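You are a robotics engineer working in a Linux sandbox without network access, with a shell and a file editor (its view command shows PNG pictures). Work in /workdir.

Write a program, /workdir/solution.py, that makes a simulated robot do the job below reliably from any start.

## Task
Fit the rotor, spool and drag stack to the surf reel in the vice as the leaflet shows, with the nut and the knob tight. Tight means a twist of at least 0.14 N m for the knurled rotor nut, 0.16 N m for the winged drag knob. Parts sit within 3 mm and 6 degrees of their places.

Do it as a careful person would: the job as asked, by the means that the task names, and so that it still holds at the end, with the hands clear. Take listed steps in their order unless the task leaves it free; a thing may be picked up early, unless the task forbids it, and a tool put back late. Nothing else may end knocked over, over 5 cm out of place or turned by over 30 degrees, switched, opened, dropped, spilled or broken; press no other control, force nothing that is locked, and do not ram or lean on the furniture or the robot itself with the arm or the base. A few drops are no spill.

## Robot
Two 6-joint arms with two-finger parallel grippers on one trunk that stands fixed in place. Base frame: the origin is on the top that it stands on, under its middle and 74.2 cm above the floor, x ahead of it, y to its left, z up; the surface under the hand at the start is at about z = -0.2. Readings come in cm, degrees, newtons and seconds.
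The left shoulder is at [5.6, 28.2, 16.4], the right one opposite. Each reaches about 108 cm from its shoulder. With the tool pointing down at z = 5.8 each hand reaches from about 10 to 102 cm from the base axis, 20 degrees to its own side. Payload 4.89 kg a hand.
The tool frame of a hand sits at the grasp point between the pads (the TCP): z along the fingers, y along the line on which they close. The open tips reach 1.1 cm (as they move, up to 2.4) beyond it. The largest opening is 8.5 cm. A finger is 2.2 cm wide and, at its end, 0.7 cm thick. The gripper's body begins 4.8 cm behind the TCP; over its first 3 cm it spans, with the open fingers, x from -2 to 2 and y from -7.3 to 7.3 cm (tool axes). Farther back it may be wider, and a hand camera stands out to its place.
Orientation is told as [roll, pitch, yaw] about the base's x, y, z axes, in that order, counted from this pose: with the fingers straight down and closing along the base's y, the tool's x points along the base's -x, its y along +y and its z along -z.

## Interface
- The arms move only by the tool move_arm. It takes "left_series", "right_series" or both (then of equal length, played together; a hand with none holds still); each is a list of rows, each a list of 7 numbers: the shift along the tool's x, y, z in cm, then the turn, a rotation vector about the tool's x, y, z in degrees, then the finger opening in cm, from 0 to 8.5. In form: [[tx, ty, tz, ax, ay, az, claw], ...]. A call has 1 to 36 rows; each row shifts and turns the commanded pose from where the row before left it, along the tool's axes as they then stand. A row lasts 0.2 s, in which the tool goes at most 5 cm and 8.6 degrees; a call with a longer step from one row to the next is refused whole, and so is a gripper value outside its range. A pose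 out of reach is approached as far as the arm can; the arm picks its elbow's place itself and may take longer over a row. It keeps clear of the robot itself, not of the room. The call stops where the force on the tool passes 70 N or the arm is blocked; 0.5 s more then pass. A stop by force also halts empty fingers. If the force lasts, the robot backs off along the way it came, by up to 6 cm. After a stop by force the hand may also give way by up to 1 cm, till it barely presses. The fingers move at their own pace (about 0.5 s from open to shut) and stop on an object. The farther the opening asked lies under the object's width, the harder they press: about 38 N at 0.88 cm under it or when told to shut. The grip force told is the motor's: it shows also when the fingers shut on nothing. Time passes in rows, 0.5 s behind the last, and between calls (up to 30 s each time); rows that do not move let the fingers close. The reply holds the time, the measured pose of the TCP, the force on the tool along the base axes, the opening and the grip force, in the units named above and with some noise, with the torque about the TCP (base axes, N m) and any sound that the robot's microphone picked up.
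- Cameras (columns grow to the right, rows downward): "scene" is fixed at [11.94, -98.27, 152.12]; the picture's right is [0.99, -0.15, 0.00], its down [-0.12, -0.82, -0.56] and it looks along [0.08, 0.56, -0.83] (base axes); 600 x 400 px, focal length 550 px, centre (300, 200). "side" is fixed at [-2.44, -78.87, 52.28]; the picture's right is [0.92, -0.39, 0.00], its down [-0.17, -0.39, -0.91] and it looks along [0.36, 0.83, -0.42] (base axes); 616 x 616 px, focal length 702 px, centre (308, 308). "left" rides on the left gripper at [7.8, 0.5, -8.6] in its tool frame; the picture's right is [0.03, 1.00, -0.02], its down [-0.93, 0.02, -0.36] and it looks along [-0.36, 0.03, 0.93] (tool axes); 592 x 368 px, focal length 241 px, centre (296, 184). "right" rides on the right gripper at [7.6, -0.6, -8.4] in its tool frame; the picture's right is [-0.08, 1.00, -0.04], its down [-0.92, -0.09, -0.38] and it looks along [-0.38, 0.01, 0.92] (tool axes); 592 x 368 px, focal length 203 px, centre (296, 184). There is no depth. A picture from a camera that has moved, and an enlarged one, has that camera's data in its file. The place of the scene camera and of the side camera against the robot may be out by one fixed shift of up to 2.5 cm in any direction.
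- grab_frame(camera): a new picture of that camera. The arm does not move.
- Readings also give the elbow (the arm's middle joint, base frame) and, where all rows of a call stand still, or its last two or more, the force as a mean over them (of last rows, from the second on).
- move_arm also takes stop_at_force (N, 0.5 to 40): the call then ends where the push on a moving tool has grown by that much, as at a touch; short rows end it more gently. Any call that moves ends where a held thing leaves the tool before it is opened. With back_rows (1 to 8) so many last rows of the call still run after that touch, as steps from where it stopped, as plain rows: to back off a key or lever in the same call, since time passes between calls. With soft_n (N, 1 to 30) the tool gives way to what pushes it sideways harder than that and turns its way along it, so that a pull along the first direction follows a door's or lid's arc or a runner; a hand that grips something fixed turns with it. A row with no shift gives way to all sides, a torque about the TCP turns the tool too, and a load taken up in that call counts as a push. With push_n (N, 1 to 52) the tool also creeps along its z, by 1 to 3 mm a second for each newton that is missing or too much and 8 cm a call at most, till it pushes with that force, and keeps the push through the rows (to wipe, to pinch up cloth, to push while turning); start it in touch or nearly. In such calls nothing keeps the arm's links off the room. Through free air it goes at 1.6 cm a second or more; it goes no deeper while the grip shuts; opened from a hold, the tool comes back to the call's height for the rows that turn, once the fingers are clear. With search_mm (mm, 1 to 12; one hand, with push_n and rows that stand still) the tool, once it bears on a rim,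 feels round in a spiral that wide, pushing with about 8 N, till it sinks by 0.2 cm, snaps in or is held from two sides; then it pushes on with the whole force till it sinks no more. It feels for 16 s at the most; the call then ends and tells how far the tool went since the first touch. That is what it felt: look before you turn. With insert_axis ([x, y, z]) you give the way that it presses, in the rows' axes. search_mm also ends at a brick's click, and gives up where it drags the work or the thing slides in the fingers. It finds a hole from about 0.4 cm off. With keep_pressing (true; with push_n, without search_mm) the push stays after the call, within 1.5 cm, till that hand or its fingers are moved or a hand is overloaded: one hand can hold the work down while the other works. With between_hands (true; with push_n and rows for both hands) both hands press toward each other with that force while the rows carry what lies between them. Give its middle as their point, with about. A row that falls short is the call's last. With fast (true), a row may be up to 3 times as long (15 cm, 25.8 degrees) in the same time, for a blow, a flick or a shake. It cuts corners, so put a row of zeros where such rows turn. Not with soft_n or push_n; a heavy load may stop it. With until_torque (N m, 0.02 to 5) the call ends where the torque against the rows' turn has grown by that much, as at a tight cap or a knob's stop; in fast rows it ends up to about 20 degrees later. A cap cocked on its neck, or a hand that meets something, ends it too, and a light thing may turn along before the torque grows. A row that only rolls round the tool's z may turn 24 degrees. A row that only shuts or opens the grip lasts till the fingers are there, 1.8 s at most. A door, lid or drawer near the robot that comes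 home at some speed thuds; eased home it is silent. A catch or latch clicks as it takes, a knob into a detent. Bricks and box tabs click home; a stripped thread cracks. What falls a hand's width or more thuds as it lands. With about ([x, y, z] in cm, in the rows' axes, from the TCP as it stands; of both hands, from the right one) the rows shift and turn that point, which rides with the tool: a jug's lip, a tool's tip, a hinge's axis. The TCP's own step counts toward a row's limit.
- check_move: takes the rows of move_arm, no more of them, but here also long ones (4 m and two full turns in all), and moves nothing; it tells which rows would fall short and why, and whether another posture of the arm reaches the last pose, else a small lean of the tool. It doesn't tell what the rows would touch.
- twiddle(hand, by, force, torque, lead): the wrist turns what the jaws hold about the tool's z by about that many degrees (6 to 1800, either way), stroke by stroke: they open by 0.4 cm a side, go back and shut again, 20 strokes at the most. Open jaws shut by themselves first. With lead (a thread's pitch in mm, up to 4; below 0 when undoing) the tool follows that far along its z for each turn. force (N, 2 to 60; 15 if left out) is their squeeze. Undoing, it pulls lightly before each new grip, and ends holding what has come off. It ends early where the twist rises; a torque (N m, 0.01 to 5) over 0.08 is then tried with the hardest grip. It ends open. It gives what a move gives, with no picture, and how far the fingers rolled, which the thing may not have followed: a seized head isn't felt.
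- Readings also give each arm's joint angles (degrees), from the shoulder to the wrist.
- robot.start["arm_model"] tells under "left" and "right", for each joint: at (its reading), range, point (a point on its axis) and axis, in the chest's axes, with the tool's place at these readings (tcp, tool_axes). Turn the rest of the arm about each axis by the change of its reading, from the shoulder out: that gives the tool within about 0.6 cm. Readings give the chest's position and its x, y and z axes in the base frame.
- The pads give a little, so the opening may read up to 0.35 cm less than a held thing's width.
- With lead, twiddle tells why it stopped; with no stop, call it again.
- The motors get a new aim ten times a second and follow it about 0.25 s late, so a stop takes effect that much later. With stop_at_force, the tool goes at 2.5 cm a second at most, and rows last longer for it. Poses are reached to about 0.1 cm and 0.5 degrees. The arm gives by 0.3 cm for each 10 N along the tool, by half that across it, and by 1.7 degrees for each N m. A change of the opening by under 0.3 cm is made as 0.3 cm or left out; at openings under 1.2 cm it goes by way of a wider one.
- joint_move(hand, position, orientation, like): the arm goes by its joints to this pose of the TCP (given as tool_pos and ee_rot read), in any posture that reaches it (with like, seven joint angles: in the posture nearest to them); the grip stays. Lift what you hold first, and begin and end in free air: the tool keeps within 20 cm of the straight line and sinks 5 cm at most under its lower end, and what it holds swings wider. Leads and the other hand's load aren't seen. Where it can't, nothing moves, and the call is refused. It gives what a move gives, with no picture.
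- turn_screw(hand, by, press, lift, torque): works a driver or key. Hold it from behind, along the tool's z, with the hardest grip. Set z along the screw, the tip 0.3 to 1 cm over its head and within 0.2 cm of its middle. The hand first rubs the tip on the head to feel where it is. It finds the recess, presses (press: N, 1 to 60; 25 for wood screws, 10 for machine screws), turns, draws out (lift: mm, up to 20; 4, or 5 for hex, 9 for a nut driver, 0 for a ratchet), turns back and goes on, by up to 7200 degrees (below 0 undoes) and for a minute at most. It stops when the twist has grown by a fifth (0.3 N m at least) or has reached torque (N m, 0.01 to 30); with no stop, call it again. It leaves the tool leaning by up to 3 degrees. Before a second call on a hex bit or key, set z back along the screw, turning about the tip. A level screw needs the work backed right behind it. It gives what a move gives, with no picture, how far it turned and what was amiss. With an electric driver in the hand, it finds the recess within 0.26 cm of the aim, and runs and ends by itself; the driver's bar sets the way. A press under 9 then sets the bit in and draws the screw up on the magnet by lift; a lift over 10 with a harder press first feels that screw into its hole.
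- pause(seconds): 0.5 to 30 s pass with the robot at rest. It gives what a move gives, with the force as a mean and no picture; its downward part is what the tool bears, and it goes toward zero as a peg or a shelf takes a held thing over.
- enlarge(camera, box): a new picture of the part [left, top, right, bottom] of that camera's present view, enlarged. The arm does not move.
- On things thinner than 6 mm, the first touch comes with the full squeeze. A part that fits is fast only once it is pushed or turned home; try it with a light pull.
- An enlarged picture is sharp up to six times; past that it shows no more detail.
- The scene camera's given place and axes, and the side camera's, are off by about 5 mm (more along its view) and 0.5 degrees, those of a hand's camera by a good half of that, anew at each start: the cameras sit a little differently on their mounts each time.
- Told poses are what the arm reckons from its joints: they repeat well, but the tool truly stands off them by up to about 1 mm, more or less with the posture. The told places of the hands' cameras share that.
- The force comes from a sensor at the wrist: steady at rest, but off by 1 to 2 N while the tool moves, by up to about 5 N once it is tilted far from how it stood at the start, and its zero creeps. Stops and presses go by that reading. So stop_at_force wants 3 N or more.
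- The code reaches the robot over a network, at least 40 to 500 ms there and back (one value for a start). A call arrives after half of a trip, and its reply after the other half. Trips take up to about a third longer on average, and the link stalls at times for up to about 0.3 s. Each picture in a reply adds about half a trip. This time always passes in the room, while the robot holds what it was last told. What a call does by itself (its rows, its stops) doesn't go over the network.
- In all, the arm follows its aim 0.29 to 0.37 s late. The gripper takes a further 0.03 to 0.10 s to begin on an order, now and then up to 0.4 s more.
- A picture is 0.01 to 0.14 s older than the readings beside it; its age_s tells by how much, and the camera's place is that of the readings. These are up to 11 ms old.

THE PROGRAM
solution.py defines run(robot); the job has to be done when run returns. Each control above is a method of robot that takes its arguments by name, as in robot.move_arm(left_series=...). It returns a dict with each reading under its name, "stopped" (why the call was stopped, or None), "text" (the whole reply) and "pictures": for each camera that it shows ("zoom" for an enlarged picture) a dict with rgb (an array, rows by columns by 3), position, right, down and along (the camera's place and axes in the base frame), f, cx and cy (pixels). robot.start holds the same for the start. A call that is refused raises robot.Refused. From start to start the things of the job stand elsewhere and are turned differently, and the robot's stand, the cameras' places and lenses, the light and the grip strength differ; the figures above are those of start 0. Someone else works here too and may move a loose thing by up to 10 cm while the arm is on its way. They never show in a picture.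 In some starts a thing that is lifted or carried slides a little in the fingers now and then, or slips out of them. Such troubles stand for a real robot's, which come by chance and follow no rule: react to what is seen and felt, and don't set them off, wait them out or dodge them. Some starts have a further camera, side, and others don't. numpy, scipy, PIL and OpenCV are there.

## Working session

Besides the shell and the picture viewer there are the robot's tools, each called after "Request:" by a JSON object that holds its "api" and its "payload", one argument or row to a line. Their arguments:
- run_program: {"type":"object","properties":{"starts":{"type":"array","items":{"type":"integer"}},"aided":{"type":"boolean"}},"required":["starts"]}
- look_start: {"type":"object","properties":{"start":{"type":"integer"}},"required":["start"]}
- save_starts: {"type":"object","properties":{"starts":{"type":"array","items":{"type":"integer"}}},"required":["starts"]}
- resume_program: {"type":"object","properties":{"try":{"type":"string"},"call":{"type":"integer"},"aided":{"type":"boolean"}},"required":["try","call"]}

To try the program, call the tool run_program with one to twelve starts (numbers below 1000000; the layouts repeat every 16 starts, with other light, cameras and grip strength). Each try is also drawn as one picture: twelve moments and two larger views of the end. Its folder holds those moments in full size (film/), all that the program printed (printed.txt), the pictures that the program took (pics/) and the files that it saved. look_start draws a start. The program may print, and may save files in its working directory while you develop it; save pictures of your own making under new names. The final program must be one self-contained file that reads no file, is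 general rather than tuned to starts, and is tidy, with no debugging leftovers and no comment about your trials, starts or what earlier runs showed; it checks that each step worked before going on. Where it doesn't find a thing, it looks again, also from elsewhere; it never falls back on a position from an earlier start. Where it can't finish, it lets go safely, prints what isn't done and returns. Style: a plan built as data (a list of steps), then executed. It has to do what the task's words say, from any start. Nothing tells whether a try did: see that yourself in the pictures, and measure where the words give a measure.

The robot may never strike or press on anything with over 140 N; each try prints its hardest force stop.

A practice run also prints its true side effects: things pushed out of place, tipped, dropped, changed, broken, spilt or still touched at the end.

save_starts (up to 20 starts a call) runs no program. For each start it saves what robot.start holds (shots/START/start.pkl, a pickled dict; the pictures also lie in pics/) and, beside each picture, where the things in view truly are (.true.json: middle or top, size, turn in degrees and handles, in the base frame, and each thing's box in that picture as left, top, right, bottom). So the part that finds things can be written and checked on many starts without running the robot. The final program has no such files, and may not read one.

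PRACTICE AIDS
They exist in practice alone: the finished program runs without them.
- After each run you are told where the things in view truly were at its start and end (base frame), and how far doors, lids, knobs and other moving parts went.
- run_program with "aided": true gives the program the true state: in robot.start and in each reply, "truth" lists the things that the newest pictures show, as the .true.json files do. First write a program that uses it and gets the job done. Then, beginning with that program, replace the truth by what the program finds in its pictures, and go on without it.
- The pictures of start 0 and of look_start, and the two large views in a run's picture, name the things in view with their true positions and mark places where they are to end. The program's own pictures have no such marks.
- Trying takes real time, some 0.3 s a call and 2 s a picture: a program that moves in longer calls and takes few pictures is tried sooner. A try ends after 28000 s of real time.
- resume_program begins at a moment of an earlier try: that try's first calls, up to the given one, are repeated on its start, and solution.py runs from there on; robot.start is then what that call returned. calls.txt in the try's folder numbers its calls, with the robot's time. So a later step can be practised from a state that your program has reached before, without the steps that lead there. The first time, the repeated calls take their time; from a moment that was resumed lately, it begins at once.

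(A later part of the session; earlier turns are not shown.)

View /workdir/runs/071_start7020/film.png

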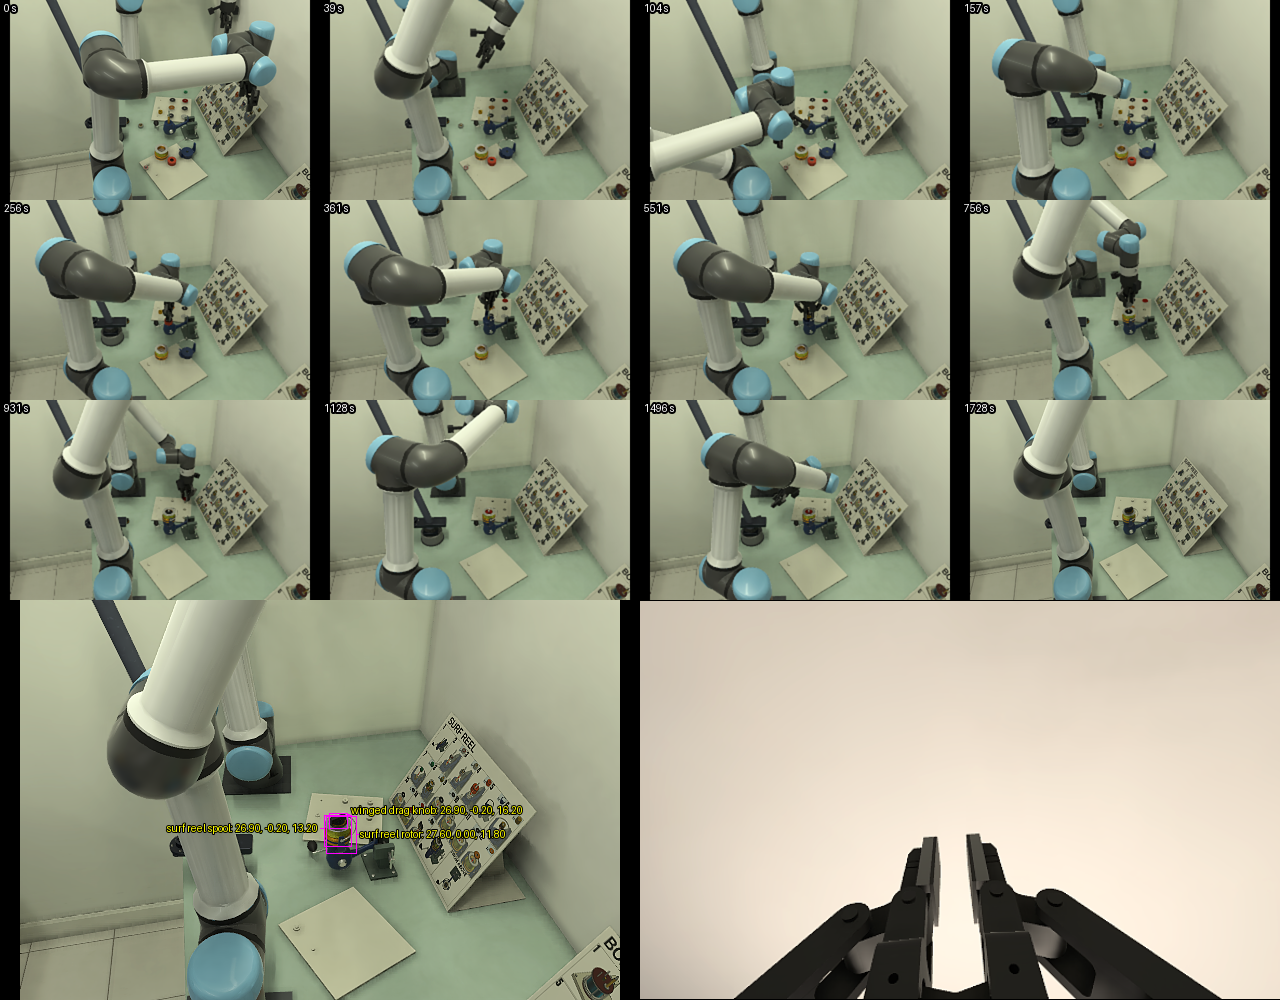

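View /workdir/runs/071_start7029/film.png

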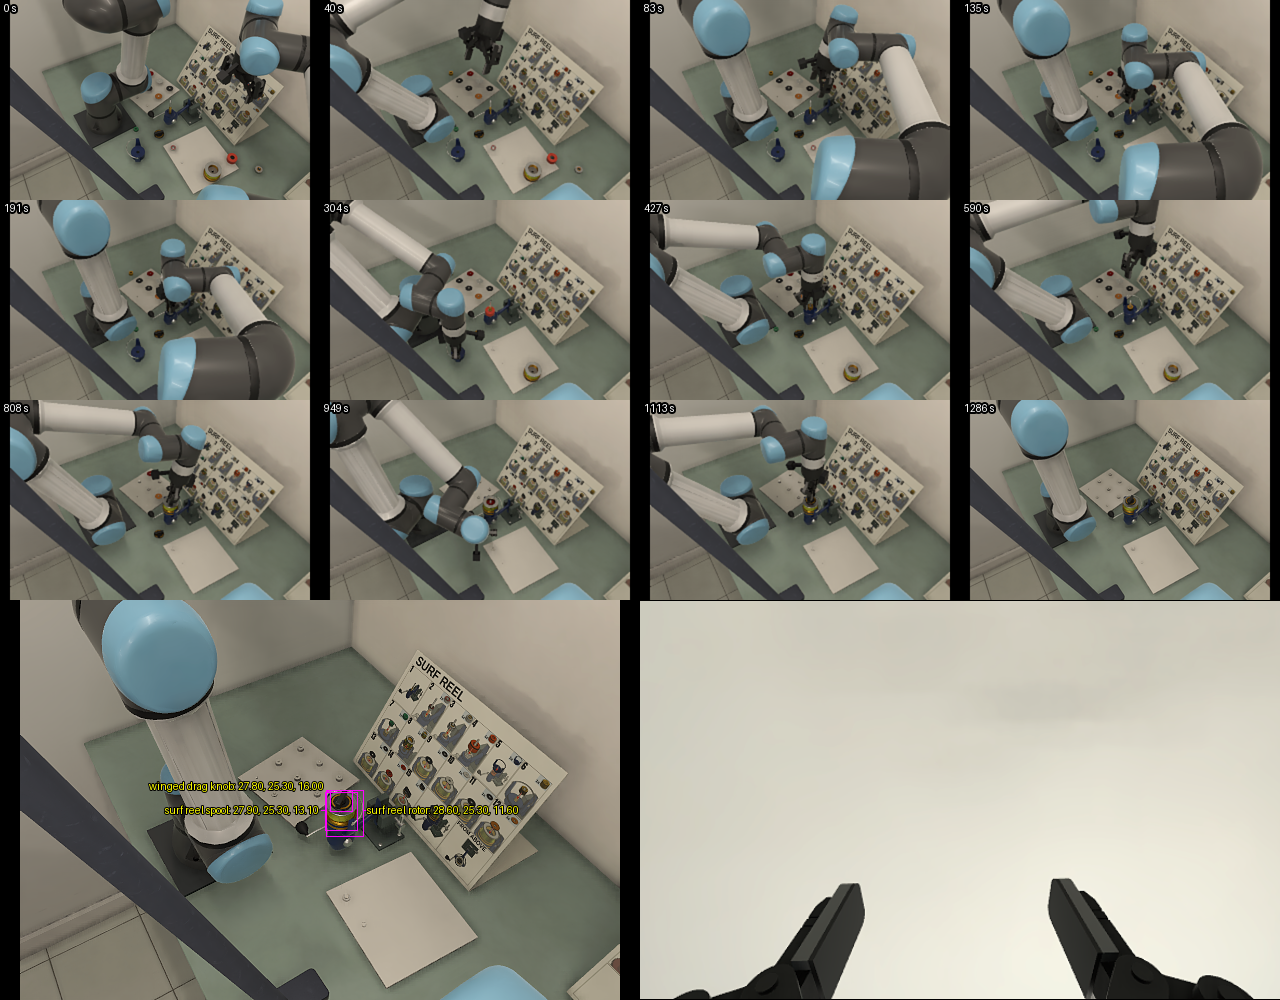

